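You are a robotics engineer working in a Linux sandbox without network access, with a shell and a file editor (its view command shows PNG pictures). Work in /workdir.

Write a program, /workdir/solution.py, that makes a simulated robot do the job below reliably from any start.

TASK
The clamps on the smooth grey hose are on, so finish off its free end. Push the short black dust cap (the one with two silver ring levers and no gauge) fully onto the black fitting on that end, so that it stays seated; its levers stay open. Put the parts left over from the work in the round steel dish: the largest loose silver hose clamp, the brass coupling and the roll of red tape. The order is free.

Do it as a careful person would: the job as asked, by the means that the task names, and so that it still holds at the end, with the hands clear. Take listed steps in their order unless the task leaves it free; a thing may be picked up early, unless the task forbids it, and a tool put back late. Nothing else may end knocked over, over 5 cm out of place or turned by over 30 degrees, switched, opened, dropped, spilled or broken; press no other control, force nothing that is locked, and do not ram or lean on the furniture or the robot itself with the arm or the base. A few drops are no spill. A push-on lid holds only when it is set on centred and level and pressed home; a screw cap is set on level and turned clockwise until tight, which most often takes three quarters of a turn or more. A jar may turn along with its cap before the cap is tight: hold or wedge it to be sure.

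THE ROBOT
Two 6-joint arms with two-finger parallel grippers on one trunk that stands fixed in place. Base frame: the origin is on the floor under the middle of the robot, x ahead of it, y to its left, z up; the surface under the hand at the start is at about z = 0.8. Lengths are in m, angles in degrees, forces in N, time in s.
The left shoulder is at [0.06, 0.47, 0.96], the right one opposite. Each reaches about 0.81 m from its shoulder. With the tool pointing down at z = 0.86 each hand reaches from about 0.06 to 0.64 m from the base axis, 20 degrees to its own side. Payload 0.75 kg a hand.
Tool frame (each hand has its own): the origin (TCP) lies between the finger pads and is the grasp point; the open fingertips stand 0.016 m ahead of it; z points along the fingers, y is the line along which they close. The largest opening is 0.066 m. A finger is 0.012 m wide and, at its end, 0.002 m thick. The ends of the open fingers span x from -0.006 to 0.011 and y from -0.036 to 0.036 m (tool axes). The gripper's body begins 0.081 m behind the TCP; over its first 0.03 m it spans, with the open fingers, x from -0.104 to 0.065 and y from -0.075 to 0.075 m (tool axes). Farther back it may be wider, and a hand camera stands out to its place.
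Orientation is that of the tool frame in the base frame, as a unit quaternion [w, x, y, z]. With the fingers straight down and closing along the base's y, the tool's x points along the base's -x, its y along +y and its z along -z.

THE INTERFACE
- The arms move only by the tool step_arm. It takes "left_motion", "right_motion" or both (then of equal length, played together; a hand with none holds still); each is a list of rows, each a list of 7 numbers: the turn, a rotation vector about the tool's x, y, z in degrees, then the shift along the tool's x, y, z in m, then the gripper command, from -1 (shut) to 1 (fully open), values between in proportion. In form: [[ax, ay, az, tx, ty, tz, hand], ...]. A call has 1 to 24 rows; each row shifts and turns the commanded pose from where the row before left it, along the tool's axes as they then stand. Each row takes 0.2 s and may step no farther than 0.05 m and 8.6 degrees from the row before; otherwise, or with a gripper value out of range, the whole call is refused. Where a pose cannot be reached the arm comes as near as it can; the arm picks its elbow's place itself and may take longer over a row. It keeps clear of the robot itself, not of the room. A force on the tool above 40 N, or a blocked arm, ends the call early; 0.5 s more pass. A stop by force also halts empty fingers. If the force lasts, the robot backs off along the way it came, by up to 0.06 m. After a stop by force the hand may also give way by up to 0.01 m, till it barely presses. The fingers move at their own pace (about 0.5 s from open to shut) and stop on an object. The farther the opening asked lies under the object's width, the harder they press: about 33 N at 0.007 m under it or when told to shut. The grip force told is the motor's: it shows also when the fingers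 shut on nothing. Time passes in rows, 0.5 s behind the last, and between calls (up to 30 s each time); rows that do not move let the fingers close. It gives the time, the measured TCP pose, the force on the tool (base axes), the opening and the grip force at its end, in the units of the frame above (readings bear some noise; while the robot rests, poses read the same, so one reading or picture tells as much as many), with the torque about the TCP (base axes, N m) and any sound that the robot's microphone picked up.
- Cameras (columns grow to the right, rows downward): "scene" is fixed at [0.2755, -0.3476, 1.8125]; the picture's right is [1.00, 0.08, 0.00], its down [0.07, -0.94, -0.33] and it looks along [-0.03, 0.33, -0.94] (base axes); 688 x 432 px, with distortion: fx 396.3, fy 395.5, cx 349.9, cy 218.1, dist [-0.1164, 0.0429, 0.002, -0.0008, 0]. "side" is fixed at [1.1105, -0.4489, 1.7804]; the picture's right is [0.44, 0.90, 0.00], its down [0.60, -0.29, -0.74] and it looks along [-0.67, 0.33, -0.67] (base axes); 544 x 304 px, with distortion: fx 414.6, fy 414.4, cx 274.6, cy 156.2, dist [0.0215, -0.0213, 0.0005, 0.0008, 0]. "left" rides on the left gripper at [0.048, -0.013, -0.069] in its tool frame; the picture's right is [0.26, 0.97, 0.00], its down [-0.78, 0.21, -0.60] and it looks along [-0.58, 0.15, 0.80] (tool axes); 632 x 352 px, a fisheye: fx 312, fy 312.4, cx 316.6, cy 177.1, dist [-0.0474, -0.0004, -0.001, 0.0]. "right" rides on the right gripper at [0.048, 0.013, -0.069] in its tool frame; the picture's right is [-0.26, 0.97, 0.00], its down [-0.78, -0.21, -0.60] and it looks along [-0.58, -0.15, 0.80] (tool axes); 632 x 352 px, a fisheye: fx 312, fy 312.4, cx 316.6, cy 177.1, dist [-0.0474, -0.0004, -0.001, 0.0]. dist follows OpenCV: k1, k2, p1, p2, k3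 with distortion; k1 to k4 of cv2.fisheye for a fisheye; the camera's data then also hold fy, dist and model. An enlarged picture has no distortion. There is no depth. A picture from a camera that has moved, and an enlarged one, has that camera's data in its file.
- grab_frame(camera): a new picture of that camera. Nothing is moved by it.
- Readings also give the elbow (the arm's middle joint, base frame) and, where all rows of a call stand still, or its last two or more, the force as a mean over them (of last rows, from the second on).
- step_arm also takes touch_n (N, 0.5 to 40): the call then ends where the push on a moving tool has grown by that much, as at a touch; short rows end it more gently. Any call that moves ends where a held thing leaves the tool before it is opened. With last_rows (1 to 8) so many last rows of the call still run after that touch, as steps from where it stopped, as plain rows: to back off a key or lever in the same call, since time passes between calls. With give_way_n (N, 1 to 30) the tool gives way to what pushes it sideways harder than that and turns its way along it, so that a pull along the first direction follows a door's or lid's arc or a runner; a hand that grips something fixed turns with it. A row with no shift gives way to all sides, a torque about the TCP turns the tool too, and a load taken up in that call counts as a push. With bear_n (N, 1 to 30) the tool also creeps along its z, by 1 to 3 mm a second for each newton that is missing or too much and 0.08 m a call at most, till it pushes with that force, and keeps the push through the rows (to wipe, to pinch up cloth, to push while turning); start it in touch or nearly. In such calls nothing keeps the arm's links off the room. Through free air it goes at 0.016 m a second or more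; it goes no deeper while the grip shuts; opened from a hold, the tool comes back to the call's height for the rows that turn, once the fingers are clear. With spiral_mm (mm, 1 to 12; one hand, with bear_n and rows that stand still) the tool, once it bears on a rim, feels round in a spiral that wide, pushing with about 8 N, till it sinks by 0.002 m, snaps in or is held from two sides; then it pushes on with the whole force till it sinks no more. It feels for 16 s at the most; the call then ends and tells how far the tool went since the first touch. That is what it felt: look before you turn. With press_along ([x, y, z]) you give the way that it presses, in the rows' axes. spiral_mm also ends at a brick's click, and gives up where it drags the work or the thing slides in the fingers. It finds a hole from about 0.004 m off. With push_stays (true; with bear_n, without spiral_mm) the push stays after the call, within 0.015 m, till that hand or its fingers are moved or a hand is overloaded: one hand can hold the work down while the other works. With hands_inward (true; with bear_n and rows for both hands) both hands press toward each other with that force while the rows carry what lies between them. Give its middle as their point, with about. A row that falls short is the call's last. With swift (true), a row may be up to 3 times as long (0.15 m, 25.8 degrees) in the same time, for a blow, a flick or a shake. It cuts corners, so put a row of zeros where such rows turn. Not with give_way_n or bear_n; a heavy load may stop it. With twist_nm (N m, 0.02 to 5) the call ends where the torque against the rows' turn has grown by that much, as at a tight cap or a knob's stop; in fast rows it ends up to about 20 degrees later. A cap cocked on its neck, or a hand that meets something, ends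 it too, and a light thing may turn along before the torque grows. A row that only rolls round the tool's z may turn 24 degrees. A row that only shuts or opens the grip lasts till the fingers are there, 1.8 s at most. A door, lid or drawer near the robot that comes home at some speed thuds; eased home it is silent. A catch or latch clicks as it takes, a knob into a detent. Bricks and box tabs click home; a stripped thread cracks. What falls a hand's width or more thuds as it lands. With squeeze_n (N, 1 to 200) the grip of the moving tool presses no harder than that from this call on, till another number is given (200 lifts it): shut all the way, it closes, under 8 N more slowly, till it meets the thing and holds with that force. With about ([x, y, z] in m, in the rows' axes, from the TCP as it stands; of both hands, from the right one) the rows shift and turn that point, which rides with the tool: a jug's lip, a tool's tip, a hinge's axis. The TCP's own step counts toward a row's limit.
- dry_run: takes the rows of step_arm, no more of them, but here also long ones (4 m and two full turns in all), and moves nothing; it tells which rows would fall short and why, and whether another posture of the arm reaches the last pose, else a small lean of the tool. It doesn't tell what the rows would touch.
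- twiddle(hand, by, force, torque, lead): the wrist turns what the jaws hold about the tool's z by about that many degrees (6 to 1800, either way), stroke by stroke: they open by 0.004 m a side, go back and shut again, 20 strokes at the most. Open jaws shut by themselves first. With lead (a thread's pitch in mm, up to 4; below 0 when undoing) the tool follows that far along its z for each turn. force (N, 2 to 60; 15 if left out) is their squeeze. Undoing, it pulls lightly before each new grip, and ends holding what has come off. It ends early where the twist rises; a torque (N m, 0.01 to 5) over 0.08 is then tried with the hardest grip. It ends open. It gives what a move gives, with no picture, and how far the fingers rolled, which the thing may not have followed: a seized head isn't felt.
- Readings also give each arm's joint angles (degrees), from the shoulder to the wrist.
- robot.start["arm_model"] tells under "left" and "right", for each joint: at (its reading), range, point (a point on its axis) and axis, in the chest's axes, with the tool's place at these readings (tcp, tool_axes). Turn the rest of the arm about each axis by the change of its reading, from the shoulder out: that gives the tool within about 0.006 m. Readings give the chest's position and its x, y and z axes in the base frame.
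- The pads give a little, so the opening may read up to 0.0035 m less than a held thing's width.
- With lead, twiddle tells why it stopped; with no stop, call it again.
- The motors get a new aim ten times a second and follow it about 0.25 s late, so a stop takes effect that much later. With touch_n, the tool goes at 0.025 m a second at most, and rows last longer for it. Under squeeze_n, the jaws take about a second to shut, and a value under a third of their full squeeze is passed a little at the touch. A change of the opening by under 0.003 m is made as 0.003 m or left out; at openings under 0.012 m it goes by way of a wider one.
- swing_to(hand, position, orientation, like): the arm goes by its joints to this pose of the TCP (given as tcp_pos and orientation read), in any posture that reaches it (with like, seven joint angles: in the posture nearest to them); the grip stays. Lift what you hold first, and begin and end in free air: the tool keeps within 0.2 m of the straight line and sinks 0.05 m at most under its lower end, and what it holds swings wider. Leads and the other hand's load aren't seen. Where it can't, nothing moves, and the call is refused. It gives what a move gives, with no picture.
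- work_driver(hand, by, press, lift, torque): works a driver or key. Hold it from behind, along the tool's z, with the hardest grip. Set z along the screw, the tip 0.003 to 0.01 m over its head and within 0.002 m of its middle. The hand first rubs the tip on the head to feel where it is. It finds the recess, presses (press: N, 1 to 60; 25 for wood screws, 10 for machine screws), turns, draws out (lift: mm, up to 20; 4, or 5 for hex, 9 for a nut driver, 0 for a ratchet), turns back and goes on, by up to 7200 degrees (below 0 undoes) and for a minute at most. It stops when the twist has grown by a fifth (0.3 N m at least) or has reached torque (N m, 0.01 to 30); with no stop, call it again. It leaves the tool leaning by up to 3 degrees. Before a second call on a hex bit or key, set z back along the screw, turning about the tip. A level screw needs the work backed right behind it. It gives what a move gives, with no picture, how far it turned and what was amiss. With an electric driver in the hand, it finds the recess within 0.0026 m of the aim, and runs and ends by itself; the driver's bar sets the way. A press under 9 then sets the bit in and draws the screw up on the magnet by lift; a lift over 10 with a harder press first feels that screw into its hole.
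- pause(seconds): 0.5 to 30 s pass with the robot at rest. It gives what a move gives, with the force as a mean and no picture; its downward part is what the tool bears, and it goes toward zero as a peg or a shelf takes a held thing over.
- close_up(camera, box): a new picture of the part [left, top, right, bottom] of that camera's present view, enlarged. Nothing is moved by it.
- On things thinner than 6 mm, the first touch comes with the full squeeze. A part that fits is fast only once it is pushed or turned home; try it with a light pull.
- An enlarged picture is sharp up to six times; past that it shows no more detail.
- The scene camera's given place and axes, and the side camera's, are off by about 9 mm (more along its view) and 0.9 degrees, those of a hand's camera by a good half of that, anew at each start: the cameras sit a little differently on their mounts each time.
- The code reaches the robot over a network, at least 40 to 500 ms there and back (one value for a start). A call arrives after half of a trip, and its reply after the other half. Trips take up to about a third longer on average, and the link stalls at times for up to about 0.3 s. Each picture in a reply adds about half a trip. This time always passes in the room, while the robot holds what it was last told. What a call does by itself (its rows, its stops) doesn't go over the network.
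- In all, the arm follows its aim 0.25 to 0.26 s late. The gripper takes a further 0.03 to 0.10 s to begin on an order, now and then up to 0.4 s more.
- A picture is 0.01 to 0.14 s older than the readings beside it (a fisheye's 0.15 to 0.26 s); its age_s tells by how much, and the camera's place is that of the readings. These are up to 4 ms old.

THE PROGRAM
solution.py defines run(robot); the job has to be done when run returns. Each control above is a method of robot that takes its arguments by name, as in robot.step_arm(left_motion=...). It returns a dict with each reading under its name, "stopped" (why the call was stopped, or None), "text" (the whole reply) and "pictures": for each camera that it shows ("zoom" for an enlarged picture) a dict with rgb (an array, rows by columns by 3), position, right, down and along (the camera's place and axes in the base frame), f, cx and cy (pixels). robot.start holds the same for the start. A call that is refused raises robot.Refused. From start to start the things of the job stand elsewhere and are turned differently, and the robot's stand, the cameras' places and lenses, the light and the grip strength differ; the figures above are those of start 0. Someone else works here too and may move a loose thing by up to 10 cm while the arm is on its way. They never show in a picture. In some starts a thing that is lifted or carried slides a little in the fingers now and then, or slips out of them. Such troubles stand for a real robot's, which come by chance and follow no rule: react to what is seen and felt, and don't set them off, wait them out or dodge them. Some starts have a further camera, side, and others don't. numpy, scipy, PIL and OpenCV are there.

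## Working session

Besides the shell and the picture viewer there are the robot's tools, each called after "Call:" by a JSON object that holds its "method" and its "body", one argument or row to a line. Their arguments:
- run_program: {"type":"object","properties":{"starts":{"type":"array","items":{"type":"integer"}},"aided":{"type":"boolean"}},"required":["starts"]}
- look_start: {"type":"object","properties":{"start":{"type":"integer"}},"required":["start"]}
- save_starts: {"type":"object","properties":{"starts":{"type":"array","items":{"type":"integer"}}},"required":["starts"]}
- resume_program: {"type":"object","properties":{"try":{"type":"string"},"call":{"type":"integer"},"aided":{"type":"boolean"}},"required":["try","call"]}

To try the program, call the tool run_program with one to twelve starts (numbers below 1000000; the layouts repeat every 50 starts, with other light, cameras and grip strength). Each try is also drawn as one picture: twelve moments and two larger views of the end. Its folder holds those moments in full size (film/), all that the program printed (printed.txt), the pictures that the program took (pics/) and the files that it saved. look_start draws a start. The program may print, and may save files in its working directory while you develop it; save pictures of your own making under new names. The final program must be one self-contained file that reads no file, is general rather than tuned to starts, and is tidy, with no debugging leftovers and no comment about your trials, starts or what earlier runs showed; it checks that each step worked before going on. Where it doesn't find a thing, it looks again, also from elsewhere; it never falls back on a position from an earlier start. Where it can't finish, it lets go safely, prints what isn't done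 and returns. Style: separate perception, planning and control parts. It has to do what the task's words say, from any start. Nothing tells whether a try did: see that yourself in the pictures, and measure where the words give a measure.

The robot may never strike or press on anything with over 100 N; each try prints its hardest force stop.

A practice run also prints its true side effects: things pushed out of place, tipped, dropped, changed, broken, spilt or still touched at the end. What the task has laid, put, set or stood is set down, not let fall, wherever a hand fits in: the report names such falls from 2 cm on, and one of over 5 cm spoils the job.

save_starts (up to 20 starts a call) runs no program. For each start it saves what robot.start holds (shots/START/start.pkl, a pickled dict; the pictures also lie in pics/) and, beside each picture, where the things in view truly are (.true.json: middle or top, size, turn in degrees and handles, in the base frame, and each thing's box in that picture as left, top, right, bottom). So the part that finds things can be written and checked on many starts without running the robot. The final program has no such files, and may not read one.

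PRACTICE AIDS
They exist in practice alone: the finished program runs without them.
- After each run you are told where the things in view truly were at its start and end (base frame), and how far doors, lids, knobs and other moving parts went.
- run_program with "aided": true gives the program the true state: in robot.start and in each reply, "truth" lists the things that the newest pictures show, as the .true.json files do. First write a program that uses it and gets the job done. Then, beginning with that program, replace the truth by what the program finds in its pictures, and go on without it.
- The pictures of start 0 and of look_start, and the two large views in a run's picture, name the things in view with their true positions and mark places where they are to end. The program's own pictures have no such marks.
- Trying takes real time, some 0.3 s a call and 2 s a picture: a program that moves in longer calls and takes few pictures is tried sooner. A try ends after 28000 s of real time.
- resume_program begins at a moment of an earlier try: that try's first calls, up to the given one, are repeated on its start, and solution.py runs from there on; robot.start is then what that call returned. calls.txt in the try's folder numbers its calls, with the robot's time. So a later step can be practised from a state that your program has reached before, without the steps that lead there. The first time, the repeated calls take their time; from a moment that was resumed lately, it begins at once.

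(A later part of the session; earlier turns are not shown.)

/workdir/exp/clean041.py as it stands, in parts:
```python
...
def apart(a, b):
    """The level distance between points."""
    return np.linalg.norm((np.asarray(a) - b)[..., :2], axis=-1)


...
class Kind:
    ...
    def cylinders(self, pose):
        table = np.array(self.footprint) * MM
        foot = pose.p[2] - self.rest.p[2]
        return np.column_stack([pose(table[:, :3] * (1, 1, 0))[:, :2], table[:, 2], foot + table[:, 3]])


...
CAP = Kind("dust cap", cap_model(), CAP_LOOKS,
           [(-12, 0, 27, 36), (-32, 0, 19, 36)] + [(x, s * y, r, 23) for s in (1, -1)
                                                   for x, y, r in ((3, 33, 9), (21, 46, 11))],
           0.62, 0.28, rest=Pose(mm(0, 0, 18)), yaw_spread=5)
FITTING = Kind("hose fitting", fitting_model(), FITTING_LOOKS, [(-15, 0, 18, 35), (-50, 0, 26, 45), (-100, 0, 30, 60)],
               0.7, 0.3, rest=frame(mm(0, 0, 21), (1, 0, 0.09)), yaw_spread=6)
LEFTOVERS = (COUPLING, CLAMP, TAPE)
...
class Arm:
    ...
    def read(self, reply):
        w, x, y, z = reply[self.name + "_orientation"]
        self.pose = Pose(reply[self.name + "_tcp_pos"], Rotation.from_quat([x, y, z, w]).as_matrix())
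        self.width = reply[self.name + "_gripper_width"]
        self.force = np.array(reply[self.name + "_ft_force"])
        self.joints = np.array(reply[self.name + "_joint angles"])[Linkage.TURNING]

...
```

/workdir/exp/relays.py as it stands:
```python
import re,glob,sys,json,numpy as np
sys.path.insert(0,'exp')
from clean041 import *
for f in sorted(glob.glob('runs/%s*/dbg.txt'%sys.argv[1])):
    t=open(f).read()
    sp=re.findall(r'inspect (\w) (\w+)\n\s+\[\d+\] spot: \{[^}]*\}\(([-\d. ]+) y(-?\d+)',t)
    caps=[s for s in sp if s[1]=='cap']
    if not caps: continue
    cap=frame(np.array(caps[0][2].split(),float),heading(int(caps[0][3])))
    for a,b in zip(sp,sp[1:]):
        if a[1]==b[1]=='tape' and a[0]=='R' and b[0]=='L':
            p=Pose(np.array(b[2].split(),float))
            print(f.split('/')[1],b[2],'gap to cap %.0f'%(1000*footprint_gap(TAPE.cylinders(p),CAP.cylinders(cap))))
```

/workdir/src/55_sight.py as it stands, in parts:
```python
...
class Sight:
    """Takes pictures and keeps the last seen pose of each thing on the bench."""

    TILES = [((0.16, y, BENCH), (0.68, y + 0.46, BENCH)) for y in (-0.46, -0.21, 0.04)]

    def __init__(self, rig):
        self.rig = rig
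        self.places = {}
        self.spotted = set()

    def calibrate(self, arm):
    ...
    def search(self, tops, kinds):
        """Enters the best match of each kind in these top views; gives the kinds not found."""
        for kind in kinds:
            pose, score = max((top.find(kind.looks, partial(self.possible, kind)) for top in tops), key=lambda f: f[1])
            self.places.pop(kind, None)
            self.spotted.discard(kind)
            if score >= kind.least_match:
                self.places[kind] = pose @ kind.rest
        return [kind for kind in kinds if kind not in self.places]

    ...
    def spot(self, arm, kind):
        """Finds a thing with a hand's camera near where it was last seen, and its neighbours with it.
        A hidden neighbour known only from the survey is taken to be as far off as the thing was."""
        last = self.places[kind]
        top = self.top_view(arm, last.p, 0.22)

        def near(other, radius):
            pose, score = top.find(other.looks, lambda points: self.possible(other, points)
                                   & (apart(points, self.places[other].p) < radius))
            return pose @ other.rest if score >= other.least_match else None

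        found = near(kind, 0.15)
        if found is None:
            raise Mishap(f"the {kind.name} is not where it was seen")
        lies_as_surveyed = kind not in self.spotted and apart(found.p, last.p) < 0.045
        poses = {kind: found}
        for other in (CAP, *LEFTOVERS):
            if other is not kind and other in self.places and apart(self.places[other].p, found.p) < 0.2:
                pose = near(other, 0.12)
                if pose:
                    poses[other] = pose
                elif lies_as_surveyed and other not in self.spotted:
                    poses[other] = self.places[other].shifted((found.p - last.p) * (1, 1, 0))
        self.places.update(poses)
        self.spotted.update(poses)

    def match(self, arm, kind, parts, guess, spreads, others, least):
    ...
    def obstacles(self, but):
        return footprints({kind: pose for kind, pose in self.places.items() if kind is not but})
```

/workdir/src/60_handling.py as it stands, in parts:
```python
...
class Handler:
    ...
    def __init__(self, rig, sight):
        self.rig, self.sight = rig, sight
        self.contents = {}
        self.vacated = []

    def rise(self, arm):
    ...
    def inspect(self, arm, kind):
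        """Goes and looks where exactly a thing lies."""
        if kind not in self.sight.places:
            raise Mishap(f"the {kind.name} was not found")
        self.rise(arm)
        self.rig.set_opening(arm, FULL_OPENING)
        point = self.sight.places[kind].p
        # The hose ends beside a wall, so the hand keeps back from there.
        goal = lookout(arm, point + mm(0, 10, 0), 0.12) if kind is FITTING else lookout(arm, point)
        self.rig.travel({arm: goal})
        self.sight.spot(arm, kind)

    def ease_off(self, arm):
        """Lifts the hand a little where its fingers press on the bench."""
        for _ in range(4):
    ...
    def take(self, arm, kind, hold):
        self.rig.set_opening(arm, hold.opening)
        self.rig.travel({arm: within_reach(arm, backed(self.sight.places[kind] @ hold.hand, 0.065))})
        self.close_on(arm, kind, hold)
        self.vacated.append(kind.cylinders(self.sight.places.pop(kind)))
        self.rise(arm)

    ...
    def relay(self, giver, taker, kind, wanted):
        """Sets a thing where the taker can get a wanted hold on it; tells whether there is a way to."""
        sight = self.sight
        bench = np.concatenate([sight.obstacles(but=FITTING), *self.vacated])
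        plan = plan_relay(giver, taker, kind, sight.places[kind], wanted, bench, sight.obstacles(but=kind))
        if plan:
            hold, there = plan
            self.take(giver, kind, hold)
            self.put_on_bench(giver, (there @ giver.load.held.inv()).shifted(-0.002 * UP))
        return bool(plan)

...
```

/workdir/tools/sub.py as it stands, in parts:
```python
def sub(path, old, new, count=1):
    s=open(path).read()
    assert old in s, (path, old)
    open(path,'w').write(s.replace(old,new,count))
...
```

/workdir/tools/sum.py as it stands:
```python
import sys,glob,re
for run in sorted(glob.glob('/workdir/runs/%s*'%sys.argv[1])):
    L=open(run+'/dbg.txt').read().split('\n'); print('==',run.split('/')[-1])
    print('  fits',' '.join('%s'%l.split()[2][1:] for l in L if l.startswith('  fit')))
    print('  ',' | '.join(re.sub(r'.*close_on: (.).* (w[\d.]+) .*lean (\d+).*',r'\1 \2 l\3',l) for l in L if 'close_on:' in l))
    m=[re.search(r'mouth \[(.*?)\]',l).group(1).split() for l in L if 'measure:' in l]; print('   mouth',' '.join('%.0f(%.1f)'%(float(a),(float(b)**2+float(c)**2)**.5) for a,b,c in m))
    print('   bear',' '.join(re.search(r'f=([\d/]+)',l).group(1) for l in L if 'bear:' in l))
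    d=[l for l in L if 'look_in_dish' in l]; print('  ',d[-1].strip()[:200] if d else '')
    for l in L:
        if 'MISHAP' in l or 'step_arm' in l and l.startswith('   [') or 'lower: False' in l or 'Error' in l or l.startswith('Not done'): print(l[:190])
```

Call:
{"method": "run_program", "body": {
  "starts": [420,310,110,70]
}}

```text
start 420: the program ran to its end; ended at 538 s after 265 calls; force stops 2, the hardest at 40 N; side effects: none; picture: runs/043_start420/film.png
truly, at the start (base frame, m): wide hose clamp middle [0.495, 0.054, 0.805], turned 121.0 degrees; steel parts dish middle [0.425, 0.18, 0.821], turned -90.0 degrees; cam adapter middle [0.528, -0.33, 0.817], turned -132.0 degrees; brass coupling middle [0.339, 0.038, 0.814], turned -91.0 degrees; insulating tape middle [0.337, -0.259, 0.809], turned -6.0 degrees; wide clamp screw middle [0.474, 0.065, 0.805], turned to -0.0 degrees (shut 0.0, open 720.0); dust cap first cam lever middle [0.391, -0.035, 0.818], turned to 125.0 degrees (shut 0.0, open 125.0); dust cap middle [0.419, -0.07, 0.818], turned 90.0 degrees; gauge coupler first cam lever middle [0.559, 0.191, 0.818], turned to 0.0 degrees (shut 0.0, open 125.0); dust cap second cam lever middle [0.391, -0.104, 0.818], turned to 125.0 degrees (shut 0.0, open 125.0); test valve lever middle [0.566, 0.265, 0.845], turned to 0.0 degrees (shut 0.0, open 90.0); nut driver middle [0.578, -0.028, 0.816], turned 94.0 degrees; gauge coupler middle [0.582, 0.24, 0.827], turned -177.0 degrees; gauge coupler second cam lever middle [0.61, 0.193, 0.818], turned to 0.0 degrees (shut 0.0, open 125.0); hose clamp middle [0.672, 0.311, 0.809], turned -170.0 degrees
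truly, at the end (base frame, m): wide hose clamp middle [0.409, 0.152, 0.819], turned 23.0 degrees; steel parts dish middle [0.425, 0.18, 0.821], turned -90.0 degrees; cam adapter middle [0.528, -0.338, 0.817], turned -130.0 degrees; brass coupling middle [0.456, 0.178, 0.828], turned 58.0 degrees; insulating tape middle [0.417, 0.209, 0.823], turned 35.0 degrees; dust cap first cam lever middle [0.507, -0.358, 0.828], turned to 125.0 degrees (shut 0.0, open 125.0); dust cap middle [0.506, -0.314, 0.821], turned -129.0 degrees; battery plug middle [0.635, 0.538, 0.893], turned 90.0 degrees; dust cap second cam lever middle [0.549, -0.306, 0.814], turned to 125.0 degrees (shut 0.0, open 125.0); battery isolator knob middle [0.629, 0.661, 0.877], turned to 0.0 degrees (shut 0.0, open 90.0); test valve lever middle [0.566, 0.265, 0.845], turned to 0.0 degrees (shut 0.0, open 90.0); wide clamp screw middle [0.423, 0.171, 0.819], turned to 0.0 degrees (shut 0.0, open 720.0); battery lead middle [0.694, 0.643, 0.987]; worn rubber gasket middle [0.655, 0.45, 0.802], turned 90.0 degrees; gauge needle middle [0.583, 0.219, 0.855], turned to 0.0 degrees (shut 0.0, open 270.0); outlet hose middle [0.659, -0.32, 0.848]
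truly, parts that move: wide clamp screw turns from 0 (shut) to 720 (open) degrees: -0 at the start, -0 to -0 on the way, 0 at the end; dust cap first cam lever turns from 0 (shut) to 125 (open) degrees: 125 at the start, 125 to 125 on the way, 125 at the end; gauge coupler first cam lever turns from 0 (shut) to 125 (open) degrees: 0 at the start, 0 to 0 on the way, 0 at the end; dust cap second cam lever turns from 0 (shut) to 125 (open) degrees: 125 at the start, 125 to 125 on the way, 125 at the end; test valve lever turns from 0 (shut) to 90 (open) degrees: 0 at the start, 0 to 0 on the way, 0 at the end; gauge coupler second cam lever turns from 0 (shut) to 125 (open) degrees: 0 at the start, 0 to 0 on the way, 0 at the end; pump rocker switch turns from -12 (shut) to 12 (open) degrees: -12 at the start, -12 to -12 on the way, -12 at the end; battery isolator knob turns from 0 (shut) to 90 (open) degrees: 0 at the start, 0 to 0 on the way, 0 at the end
While dealing with the brass coupling: the brass coupling has moved.

start 310: the program ran to its end; ended at 536 s after 295 calls; force stops 0; side effects: none; picture: runs/043_start310/film.png
truly, at the start (base frame, m): wide hose clamp middle [0.501, 0.074, 0.805], turned 95.0 degrees; steel parts dish middle [0.423, 0.289, 0.821], turned 89.0 degrees; cam adapter middle [0.528, -0.281, 0.817], turned -132.0 degrees; brass coupling middle [0.399, 0.072, 0.814], turned 36.0 degrees; insulating tape middle [0.357, -0.131, 0.809], turned 110.0 degrees; dust cap second cam lever middle [0.391, -0.054, 0.818], turned to 125.0 degrees (shut 0.0, open 125.0); dust cap middle [0.419, -0.02, 0.818], turned 90.0 degrees; dust cap first cam lever middle [0.391, 0.014, 0.818], turned to 125.0 degrees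 (shut 0.0, open 125.0); gauge coupler first cam lever middle [0.559, 0.241, 0.818], turned to 0.0 degrees (shut 0.0, open 125.0); rear clamp screw middle [0.534, -0.309, 0.827], turned to 0.0 degrees (shut 0.0, open 1980.0); nut driver middle [0.578, 0.022, 0.816], turned 94.0 degrees; test valve lever middle [0.566, 0.315, 0.845], turned to 0.0 degrees (shut 0.0, open 90.0); gauge coupler middle [0.582, 0.29, 0.827], turned -177.0 degrees; gauge coupler second cam lever middle [0.61, 0.243, 0.818], turned to 0.0 degrees (shut 0.0, open 125.0)
truly, at the end (base frame, m): wide hose clamp middle [0.406, 0.258, 0.819], turned 15.0 degrees; steel parts dish middle [0.422, 0.289, 0.821], turned 90.0 degrees; cam adapter middle [0.528, -0.284, 0.817], turned -131.0 degrees; brass coupling middle [0.458, 0.282, 0.828], turned 64.0 degrees; insulating tape middle [0.412, 0.316, 0.823], turned 131.0 degrees; wide clamp screw middle [0.423, 0.275, 0.819], turned to 0.0 degrees (shut 0.0, open 720.0); dust cap first cam lever middle [0.505, -0.304, 0.823], turned to 125.0 degrees (shut 0.0, open 125.0); rear clamp screw middle [0.535, -0.313, 0.828], turned to 0.7 degrees (shut 0.0, open 1980.0); test valve lever middle [0.566, 0.315, 0.845], turned to 0.0 degrees (shut 0.0, open 90.0); dust cap middle [0.506, -0.26, 0.821], turned -131.0 degrees; dust cap second cam lever middle [0.55, -0.252, 0.819], turned to 125.0 degrees (shut 0.0, open 125.0); gauge coupler middle [0.582, 0.29, 0.827], turned -177.0 degrees; worn rubber gasket middle [0.655, 0.5, 0.802], turned 90.0 degrees; gauge coupler first cam lever middle [0.559, 0.241, 0.818], turned to 0.0 degrees (shut 0.0, open 125.0)
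truly, parts that move: dust cap second cam lever turns from 0 (shut) to 125 (open) degrees: 125 at the start, 125 to 125 on the way, 125 at the end; dust cap first cam lever turns from 0 (shut) to 125 (open) degrees: 125 at the start, 125 to 125 on the way, 125 at the end; gauge coupler first cam lever turns from 0 (shut) to 125 (open) degrees: 0 at the start, 0 to 0 on the way, 0 at the end; rear clamp screw turns from 0 (shut) to 1980 (open) degrees: 0 at the start, 0 to 0.7 on the way, 0.7 at the end; test valve lever turns from 0 (shut) to 90 (open) degrees: 0 at the start, 0 to 0 on the way, 0 at the end; gauge coupler second cam lever turns from 0 (shut) to 125 (open) degrees: 0 at the start, 0 to 0 on the way, 0 at the end; pump rocker switch turns from -12 (shut) to 12 (open) degrees: -12 at the start, -12 to -12 on the way, -12 at the end; battery isolator knob turns from 0 (shut) to 90 (open) degrees: 0 at the start, 0 to 0 on the way, 0 at the end
While dealing with the brass coupling: the left hand lost sight of the brass coupling.
While dealing with the red tape: something is under the red tape.

start 110: the program ran to its end; ended at 376 s after 256 calls; force stops 0; side effects: none; picture: runs/043_start110/film.png
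truly, at the start (base frame, m): wide hose clamp middle [0.501, 0.074, 0.805], turned 95.0 degrees; steel parts dish middle [0.423, 0.289, 0.821], turned 89.0 degrees; cam adapter middle [0.528, -0.281, 0.817], turned -132.0 degrees; brass coupling middle [0.399, 0.072, 0.814], turned 36.0 degrees; insulating tape middle [0.357, -0.131, 0.809], turned 110.0 degrees; dust cap second cam lever middle [0.391, -0.054, 0.818], turned to 125.0 degrees (shut 0.0, open 125.0); dust cap middle [0.419, -0.02, 0.818], turned 90.0 degrees; dust cap first cam lever middle [0.391, 0.014, 0.818], turned to 125.0 degrees (shut 0.0, open 125.0); wide clamp screw middle [0.487, 0.093, 0.805], turned to -0.0 degrees (shut 0.0, open 720.0); nut driver middle [0.578, 0.022, 0.816], turned 94.0 degrees; outlet hose middle [0.658, -0.268, 0.847]; gauge coupler first cam lever middle [0.559, 0.241, 0.818], turned to 0.0 degrees (shut 0.0, open 125.0); test valve lever middle [0.566, 0.315, 0.845], turned to 0.0 degrees (shut 0.0, open 90.0); gauge coupler middle [0.582, 0.29, 0.827], turned -177.0 degrees; timber offcut middle [0.69, -0.264, 0.818], turned 90.0 degrees; gauge coupler second cam lever middle [0.61, 0.243, 0.818], turned to 0.0 degrees (shut 0.0, open 125.0)
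truly, at the end (base frame, m): wide hose clamp middle [0.403, 0.262, 0.819], turned 21.0 degrees; steel parts dish middle [0.423, 0.289, 0.821], turned 89.0 degrees; cam adapter middle [0.528, -0.285, 0.817], turned -130.0 degrees; brass coupling middle [0.454, 0.284, 0.828], turned 65.0 degrees; insulating tape middle [0.41, 0.317, 0.823], turned 128.0 degrees; wide clamp screw middle [0.418, 0.281, 0.819], turned to 0.0 degrees (shut 0.0, open 720.0); dust cap first cam lever middle [0.505, -0.305, 0.825], turned to 125.0 degrees (shut 0.0, open 125.0); test valve lever middle [0.566, 0.315, 0.845], turned to 0.0 degrees (shut 0.0, open 90.0); battery plug middle [0.635, 0.587, 0.893], turned 90.0 degrees; dust cap middle [0.506, -0.261, 0.821], turned -130.0 degrees; pump rocker switch middle [0.631, 0.644, 0.869], turned to -12.0 degrees (shut -12.0, open 12.0); dust cap second cam lever middle [0.55, -0.253, 0.816], turned to 125.0 degrees (shut 0.0, open 125.0); gauge coupler middle [0.582, 0.29, 0.827], turned -177.0 degrees; worn rubber gasket middle [0.655, 0.5, 0.802], turned 90.0 degrees; gauge coupler first cam lever middle [0.559, 0.241, 0.818], turned to 0.0 degrees (shut 0.0, open 125.0); battery lead middle [0.694, 0.693, 0.987]
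truly, parts that move: dust cap second cam lever turns from 0 (shut) to 125 (open) degrees: 125 at the start, 125 to 125 on the way, 125 at the end; dust cap first cam lever turns from 0 (shut) to 125 (open) degrees: 125 at the start, 125 to 125 on the way, 125 at the end; wide clamp screw turns from 0 (shut) to 720 (open) degrees: -0 at the start, -0 to -0 on the way, 0 at the end; gauge coupler first cam lever turns from 0 (shut) to 125 (open) degrees: 0 at the start, 0 to 0 on the way, 0 at the end; test valve lever turns from 0 (shut) to 90 (open) degrees: 0 at the start, 0 to 0 on the way, 0 at the end; gauge coupler second cam lever turns from 0 (shut) to 125 (open) degrees: 0 at the start, 0 to 0 on the way, 0 at the end; pump rocker switch turns from -12 (shut) to 12 (open) degrees: -12 at the start, -12 to -12 on the way, -12 at the end; rear clamp screw turns from 0 (shut) to 1980 (open) degrees: 0 at the start, 0 to 0 on the way, 0 at the end
While dealing with the brass coupling: the left hand lost sight of the brass coupling.

start 70: the program ran to its end; ended at 402 s after 272 calls; force stops 0; side effects: none; picture: runs/043_start70/film.png
truly, at the start (base frame, m): wide hose clamp middle [0.495, 0.053, 0.805], turned 121.0 degrees; steel parts dish middle [0.425, 0.18, 0.821], turned -90.0 degrees; cam adapter middle [0.528, -0.331, 0.817], turned -132.0 degrees; brass coupling middle [0.339, 0.038, 0.814], turned -91.0 degrees; insulating tape middle [0.337, -0.259, 0.809], turned -6.0 degrees; dust cap first cam lever middle [0.391, -0.036, 0.818], turned to 125.0 degrees (shut 0.0, open 125.0); wide clamp screw middle [0.474, 0.065, 0.805], turned to -0.0 degrees (shut 0.0, open 720.0); dust cap middle [0.419, -0.07, 0.818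], turned 90.0 degrees; dust cap second cam lever middle [0.391, -0.104, 0.818], turned to 125.0 degrees (shut 0.0, open 125.0); gauge coupler first cam lever middle [0.559, 0.191, 0.818], turned to 0.0 degrees (shut 0.0, open 125.0); nut driver middle [0.578, -0.028, 0.816], turned 94.0 degrees; rear clamp screw middle [0.534, -0.359, 0.827], turned to 0.0 degrees (shut 0.0, open 1980.0); test valve lever middle [0.566, 0.265, 0.845], turned to 0.0 degrees (shut 0.0, open 90.0); gauge coupler middle [0.582, 0.24, 0.827], turned -177.0 degrees; gauge coupler second cam lever middle [0.61, 0.193, 0.818], turned to 0.0 degrees (shut 0.0, open 125.0); outlet hose middle [0.658, -0.318, 0.847]
truly, at the end (base frame, m): wide hose clamp middle [0.405, 0.155, 0.819], turned 23.0 degrees; steel parts dish middle [0.425, 0.181, 0.821], turned -90.0 degrees; cam adapter middle [0.528, -0.339, 0.817], turned -129.0 degrees; brass coupling middle [0.455, 0.175, 0.828], turned -110.0 degrees; insulating tape middle [0.411, 0.208, 0.823], turned 6.0 degrees; dust cap first cam lever middle [0.506, -0.359, 0.827], turned to 125.0 degrees (shut 0.0, open 125.0); rear clamp screw middle [0.535, -0.367, 0.828], turned to 0.0 degrees (shut 0.0, open 1980.0); dust cap middle [0.505, -0.315, 0.821], turned -129.0 degrees; dust cap second cam lever middle [0.549, -0.306, 0.815], turned to 125.0 degrees (shut 0.0, open 125.0); test valve lever middle [0.566, 0.265, 0.845], turned to 0.0 degrees (shut 0.0, open 90.0); wide clamp screw middle [0.419, 0.174, 0.819], turned to 0.0 degrees (shut 0.0, open 720.0); worn rubber gasket middle [0.655, 0.45, 0.802], turned 90.0 degrees; gauge coupler middle [0.582, 0.24, 0.827], turned -177.0 degrees; outlet hose middle [0.659, -0.32, 0.848]
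truly, parts that move: dust cap first cam lever turns from 0 (shut) to 125 (open) degrees: 125 at the start, 125 to 125 on the way, 125 at the end; wide clamp screw turns from 0 (shut) to 720 (open) degrees: -0 at the start, -0 to -0 on the way, 0 at the end; dust cap second cam lever turns from 0 (shut) to 125 (open) degrees: 125 at the start, 125 to 125 on the way, 125 at the end; gauge coupler first cam lever turns from 0 (shut) to 125 (open) degrees: 0 at the start, 0 to 0 on the way, 0 at the end; rear clamp screw turns from 0 (shut) to 1980 (open) degrees: 0 at the start, 0 to 0 on the way, 0 at the end; test valve lever turns from 0 (shut) to 90 (open) degrees: 0 at the start, 0 to 0 on the way, 0 at the end; gauge coupler second cam lever turns from 0 (shut) to 125 (open) degrees: 0 at the start, 0 to 0 on the way, 0 at the end; pump rocker switch turns from -12 (shut) to 12 (open) degrees: -12 at the start, -12 to -12 on the way, -12 at the end
While dealing with the red tape: the right hand lost sight of the red tape.
```

```bash
cd /workdir; python3 exp/relays.py 043; python3 tools/sum.py 043 | grep -v '^  fits' | cut -c1-200; grep "spot\|inspect" runs/043*/dbg.txt | cut -c1-140
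```

```text
043_start110 0.354 -0.119 0.800 gap to cap 43
043_start310 0.352 -0.141 0.800 gap to cap 39
043_start310 0.368 0.078 0.800 gap to cap 5
043_start420 0.382 0.019 0.800 gap to cap -4
043_start70 0.363 0.025 0.800 gap to cap 0
== 043_start110
   L w51.2 l3 | L w43.2 l19 | R w13.1 l4 | L w13.4 l27 | R w37.1 l18 | R w22.1 l9
   mouth 39(14.5) 31(7.4) 22(5.0) 13(0.7) 11(0.9) 5(0.5) 4(0.1) -2(0.7) -5(0.5) -11(0.4) -16(0.6) -18(0.7)
   bear 8/8 14/14 0/0
   [255] look_in_dish: coupling(0.031 -0.001 0.814 y73 p1) clamp(-0.023 -0.029 0.821 y20 p-1) tape(-0.015 0.027 0.812 y25 p-1)
   MISHAP in close_on the left hand lost sight of the brass coupling
   [230] step_arm  ['heard: snap']
== 043_start310
   L w51.1 l3 | L w43.2 l19 | R w13.7 l18 | R w14.2 l26 | L w13.3 l3 | R w36.0 l16 | R w22.1 l9
   mouth 41(18.5) 27(4.7) 21(2.0) 14(0.2) 11(1.0) 6(1.8) 3(1.1) -0(0.7) -5(0.1) -10(0.5) -18(1.3) -18(1.0)
   bear 8/8 14/14 19/19 0/0
   [294] look_in_dish: coupling(0.028 -0.003 0.829 y84 p0) clamp(-0.019 -0.031 0.821 y21 p-1) tape(-0.013 0.027 0.813 y12 p0)
   MISHAP in close_on the left hand lost sight of the brass coupling
     [108] lower: False(0.344 0.063 0.822 y-111 p-16)[ 2.8  3.7 14.1]
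   MISHAP in stow something is under the red tape
   [270] step_arm  ['heard: snap']
== 043_start420
   L w28.6 l1 | L w41.4 l17 | R w13.2 l17 | L w13.4 l2 | R w36.1 l19 | R w22.1 l13
   mouth 44(10.8) 28(1.5) 22(0.6) 14(0.9) 10(0.6) 6(0.4) 2(0.9) -1(0.4) -5(0.8) -10(0.4) -17(0.8) -18(0.5)
   bear 8/8 14/14 19/19 0/0
   [264] look_in_dish: coupling(0.033 -0.002 0.811 y-117 p-5) clamp(-0.022 -0.027 0.819 y18 p1) tape(-0.009 0.029 0.814 y24 p2)
   MISHAP in close_on the brass coupling has moved
   [201] step_arm stopped in row 7 (right hand): the force on the tool passed its limit at 40 N (the reading []
   [239] step_arm  ['heard: snap']
   [247] step_arm stopped in row 3 (right hand): the force on the tool passed its limit at 40 N (the reading []
== 043_start70
   L w51.2 l3 | L w41.3 l18 | R w14.4 l18 | L w13.4 l1 | R w36.2 l19 | R w26.2 l13
   mouth 46(10.3) 26(1.1) 22(1.9) 15(0.1) 10(0.5) 6(0.3) 4(1.1) -1(0.3) -5(0.7) -12(0.5) -16(0.5) -18(0.7)
   bear 8/8 14/14 19/14 23/18 26/21 0/0
   [271] look_in_dish: coupling(0.030 -0.008 0.810 y68 p0) clamp(-0.027 -0.027 0.818 y18 p1) tape(-0.016 0.027 0.814 y-4 p2)
   MISHAP in close_on the right hand lost sight of the red tape
   [246] step_arm  ['heard: snap']
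runs/043_start110/dbg.txt:[6] inspect L coupling
runs/043_start110/dbg.txt:     [8] spot: {coupling: 0.96, cap: 0.74, clamp: 0.88}(0.397 0.063 0.800 y40 p0)
runs/043_start110/dbg.txt:[20] inspect L coupling
runs/043_start110/dbg.txt:     [23] spot: {coupling: 0.9, cap: 0.35, clamp: 0.78}(0.424 0.117 0.800 y40 p0)
runs/043_start110/dbg.txt:[52] inspect L clamp
runs/043_start110/dbg.txt:     [54] spot: {clamp: 0.87, cap: 0.73}(0.503 0.057 0.800 y90 p0)
runs/043_start110/dbg.txt:[84] inspect R tape
runs/043_start110/dbg.txt:     [86] spot: {tape: 0.96, cap: 0.64}(0.349 -0.116 0.800 y0 p0)
runs/043_start110/dbg.txt:[106] inspect L tape
runs/043_start110/dbg.txt:     [108] spot: {tape: 0.91, cap: 0.63}(0.354 -0.119 0.800 y0 p0)
runs/043_start110/dbg.txt:[134] inspect R cap
runs/043_start110/dbg.txt:     [137] spot: {cap: 0.73}(0.388 -0.001 0.818 y156 p0)
runs/043_start110/dbg.txt:[166] inspect R fitting
runs/043_start110/dbg.txt:     [169] spot: {fitting: 0.87}(0.514 -0.249 0.821 y128 p5)
runs/043_start310/dbg.txt:[6] inspect L coupling
runs/043_start310/dbg.txt:     [8] spot: {coupling: 0.99, cap: 0.72, clamp: 0.9, tape: 0.0}(0.399 0.064 0.800 y40 p0)
runs/043_start310/dbg.txt:[22] inspect L coupling
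runs/043_start310/dbg.txt:     [25] spot: {coupling: 0.96, cap: 0.74, clamp: 0.76}(0.371 0.107 0.800 y50 p0)
runs/043_start310/dbg.txt:[48] inspect L clamp
runs/043_start310/dbg.txt:     [50] spot: {clamp: 0.88, cap: 0.74}(0.503 0.060 0.800 y90 p0)
runs/043_start310/dbg.txt:[82] inspect L tape
runs/043_start310/dbg.txt:     [84] spot: {tape: 0.86, cap: 0.57}(0.355 -0.141 0.800 y0 p0)
runs/043_start310/dbg.txt:[85] inspect R tape
runs/043_start310/dbg.txt:     [87] spot: {tape: 0.97, cap: 0.61}(0.349 -0.118 0.800 y0 p0)
runs/043_start310/dbg.txt:[120] inspect L tape
runs/043_start310/dbg.txt:     [122] spot: {tape: 0.86, cap: 0.59}(0.352 -0.141 0.800 y0 p0)
runs/043_start310/dbg.txt:[123] inspect R tape
runs/043_start310/dbg.txt:     [126] spot: {tape: 0.97, cap: 0.63}(0.346 -0.118 0.800 y0 p0)
runs/043_start310/dbg.txt:[149] inspect L tape
runs/043_start310/dbg.txt:     [151] spot: {tape: 0.95, cap: 0.68}(0.368 0.078 0.800 y0 p0)
runs/043_start310/dbg.txt:[175] inspect R cap
runs/043_start310/dbg.txt:     [178] spot: {cap: 0.64}(0.390 -0.017 0.818 y174 p0)
runs/043_start310/dbg.txt:[206] inspect R fitting
runs/043_start310/dbg.txt:     [209] spot: {fitting: 0.86}(0.512 -0.244 0.821 y128 p5)
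runs/043_start420/dbg.txt:[6] inspect L coupling
runs/043_start420/dbg.txt:     [8] spot: {coupling: 0.99, cap: 0.84, clamp: 0.31}(0.342 0.031 0.800 y90 p0)
runs/043_start420/dbg.txt:[21] inspect L coupling
runs/043_start420/dbg.txt:     [23] spot: {coupling: 0.99, cap: 0.88, clamp: 0.43}(0.394 0.018 0.800 y100 p0)
runs/043_start420/dbg.txt:[50] inspect L clamp
runs/043_start420/dbg.txt:     [52] spot: {clamp: 0.84, cap: 0.64}(0.502 0.046 0.800 y120 p0)
runs/043_start420/dbg.txt:[81] inspect R tape
runs/043_start420/dbg.txt:     [83] spot: {tape: 0.93, cap: 0.42}(0.343 -0.257 0.800 y0 p0)
runs/043_start420/dbg.txt:[109] inspect L tape
runs/043_start420/dbg.txt:     [111] spot: {tape: 0.97, cap: 0.75}(0.382 0.019 0.800 y0 p0)
runs/043_start420/dbg.txt:[136] inspect R cap
runs/043_start420/dbg.txt:     [139] spot: {cap: 0.82}(0.400 -0.065 0.818 y180 p0)
runs/043_start420/dbg.txt:[175] inspect R fitting
runs/043_start420/dbg.txt:     [178] spot: {fitting: 0.87}(0.525 -0.312 0.821 y136 p5)
runs/043_start70/dbg.txt:[6] inspect L coupling
runs/043_start70/dbg.txt:     [8] spot: {coupling: 0.99, cap: 0.87, clamp: 0.87}(0.341 0.026 0.800 y90 p0)
runs/043_start70/dbg.txt:[33] inspect L clamp
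runs/043_start70/dbg.txt:     [35] spot: {clamp: 0.85, cap: 0.87}(0.504 0.040 0.800 y120 p0)
runs/043_start70/dbg.txt:[61] inspect R tape
runs/043_start70/dbg.txt:     [63] spot: {tape: 0.99, cap: 0.43}(0.340 -0.251 0.800 y0 p0)
runs/043_start70/dbg.txt:[74] inspect R tape
runs/043_start70/dbg.txt:     [77] spot: {tape: 0.98}(0.392 -0.306 0.800 y0 p0)
runs/043_start70/dbg.txt:[101] inspect L tape
runs/043_start70/dbg.txt:     [103] spot: {tape: 0.96, cap: 0.7}(0.363 0.025 0.800 y0 p0)
runs/043_start70/dbg.txt:[134] inspect R cap
runs/043_start70/dbg.txt:     [137] spot: {cap: 0.79}(0.400 -0.060 0.818 y180 p0)
runs/043_start70/dbg.txt:[168] inspect R fitting
runs/043_start70/dbg.txt:     [171] spot: {fitting: 0.87}(0.521 -0.319 0.821 y136 p5)
```

```bash
cd /workdir && python3 - <<'E'
exec(open('tools/sub.py').read())
sub(S,'''    """Takes pictures and keeps the last seen pose of each thing on the bench."""''','''    """Takes pictures and keeps the last seen pose of each thing on the bench, with the arm that saw it."""''')
sub(S,"        self.spotted = set()\n","        self.seen_by = {}\n")
sub(S,"            self.spotted.discard(kind)\n","            self.seen_by.pop(kind, None)\n")
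sub(S,"A hidden neighbour known only from the survey is taken to be as far off as the thing was.","A hidden neighbour known from the same other camera is taken to be as far off as the thing was.")
sub(S,"        lies_as_surveyed = kind not in self.spotted and apart(found.p, last.p) < 0.045\n        poses = {kind: found}\n",
"        source, unmoved = self.seen_by.get(kind), apart(found.p, last.p) < 0.045\n        poses = {kind: found}\n")
sub(S,"elif lies_as_surveyed and other not in self.spotted:","elif unmoved and source is not arm and source is self.seen_by.get(other):")
sub(S,"        self.spotted.update(poses)\n","        self.seen_by.update(dict.fromkeys(poses, arm))\n")
sub(H,"        self.vacated = []\n","        self.known_bench = []  # the footprints of things seen from close by\n")
sub(H,"""        self.sight.spot(arm, kind)
""","""        self.sight.spot(arm, kind)
        if kind is not FITTING:
            self.known_bench.append(kind.cylinders(self.sight.places[kind]))
""")
sub(H,"        self.vacated.append(kind.cylinders(self.sight.places.pop(kind)))\n","        del self.sight.places[kind]\n")
sub(H,"""        sight = self.sight
        bench = np.concatenate([sight.obstacles(but=FITTING), *self.vacated])
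""","""        sight = self.sight
        for other in (CAP, *LEFTOVERS):
            if other in sight.places and sight.seen_by.get(other) is not giver:
                with suppress(Mishap):
                    self.inspect(giver, other)
        bench = np.concatenate([sight.obstacles(but=FITTING), *self.known_bench])
""")
E
grep -n "vacated\|spotted" src/*.py tools/wrap.py; tools/build.sh src/90_main.py
```

```text
2111 solution.py
```

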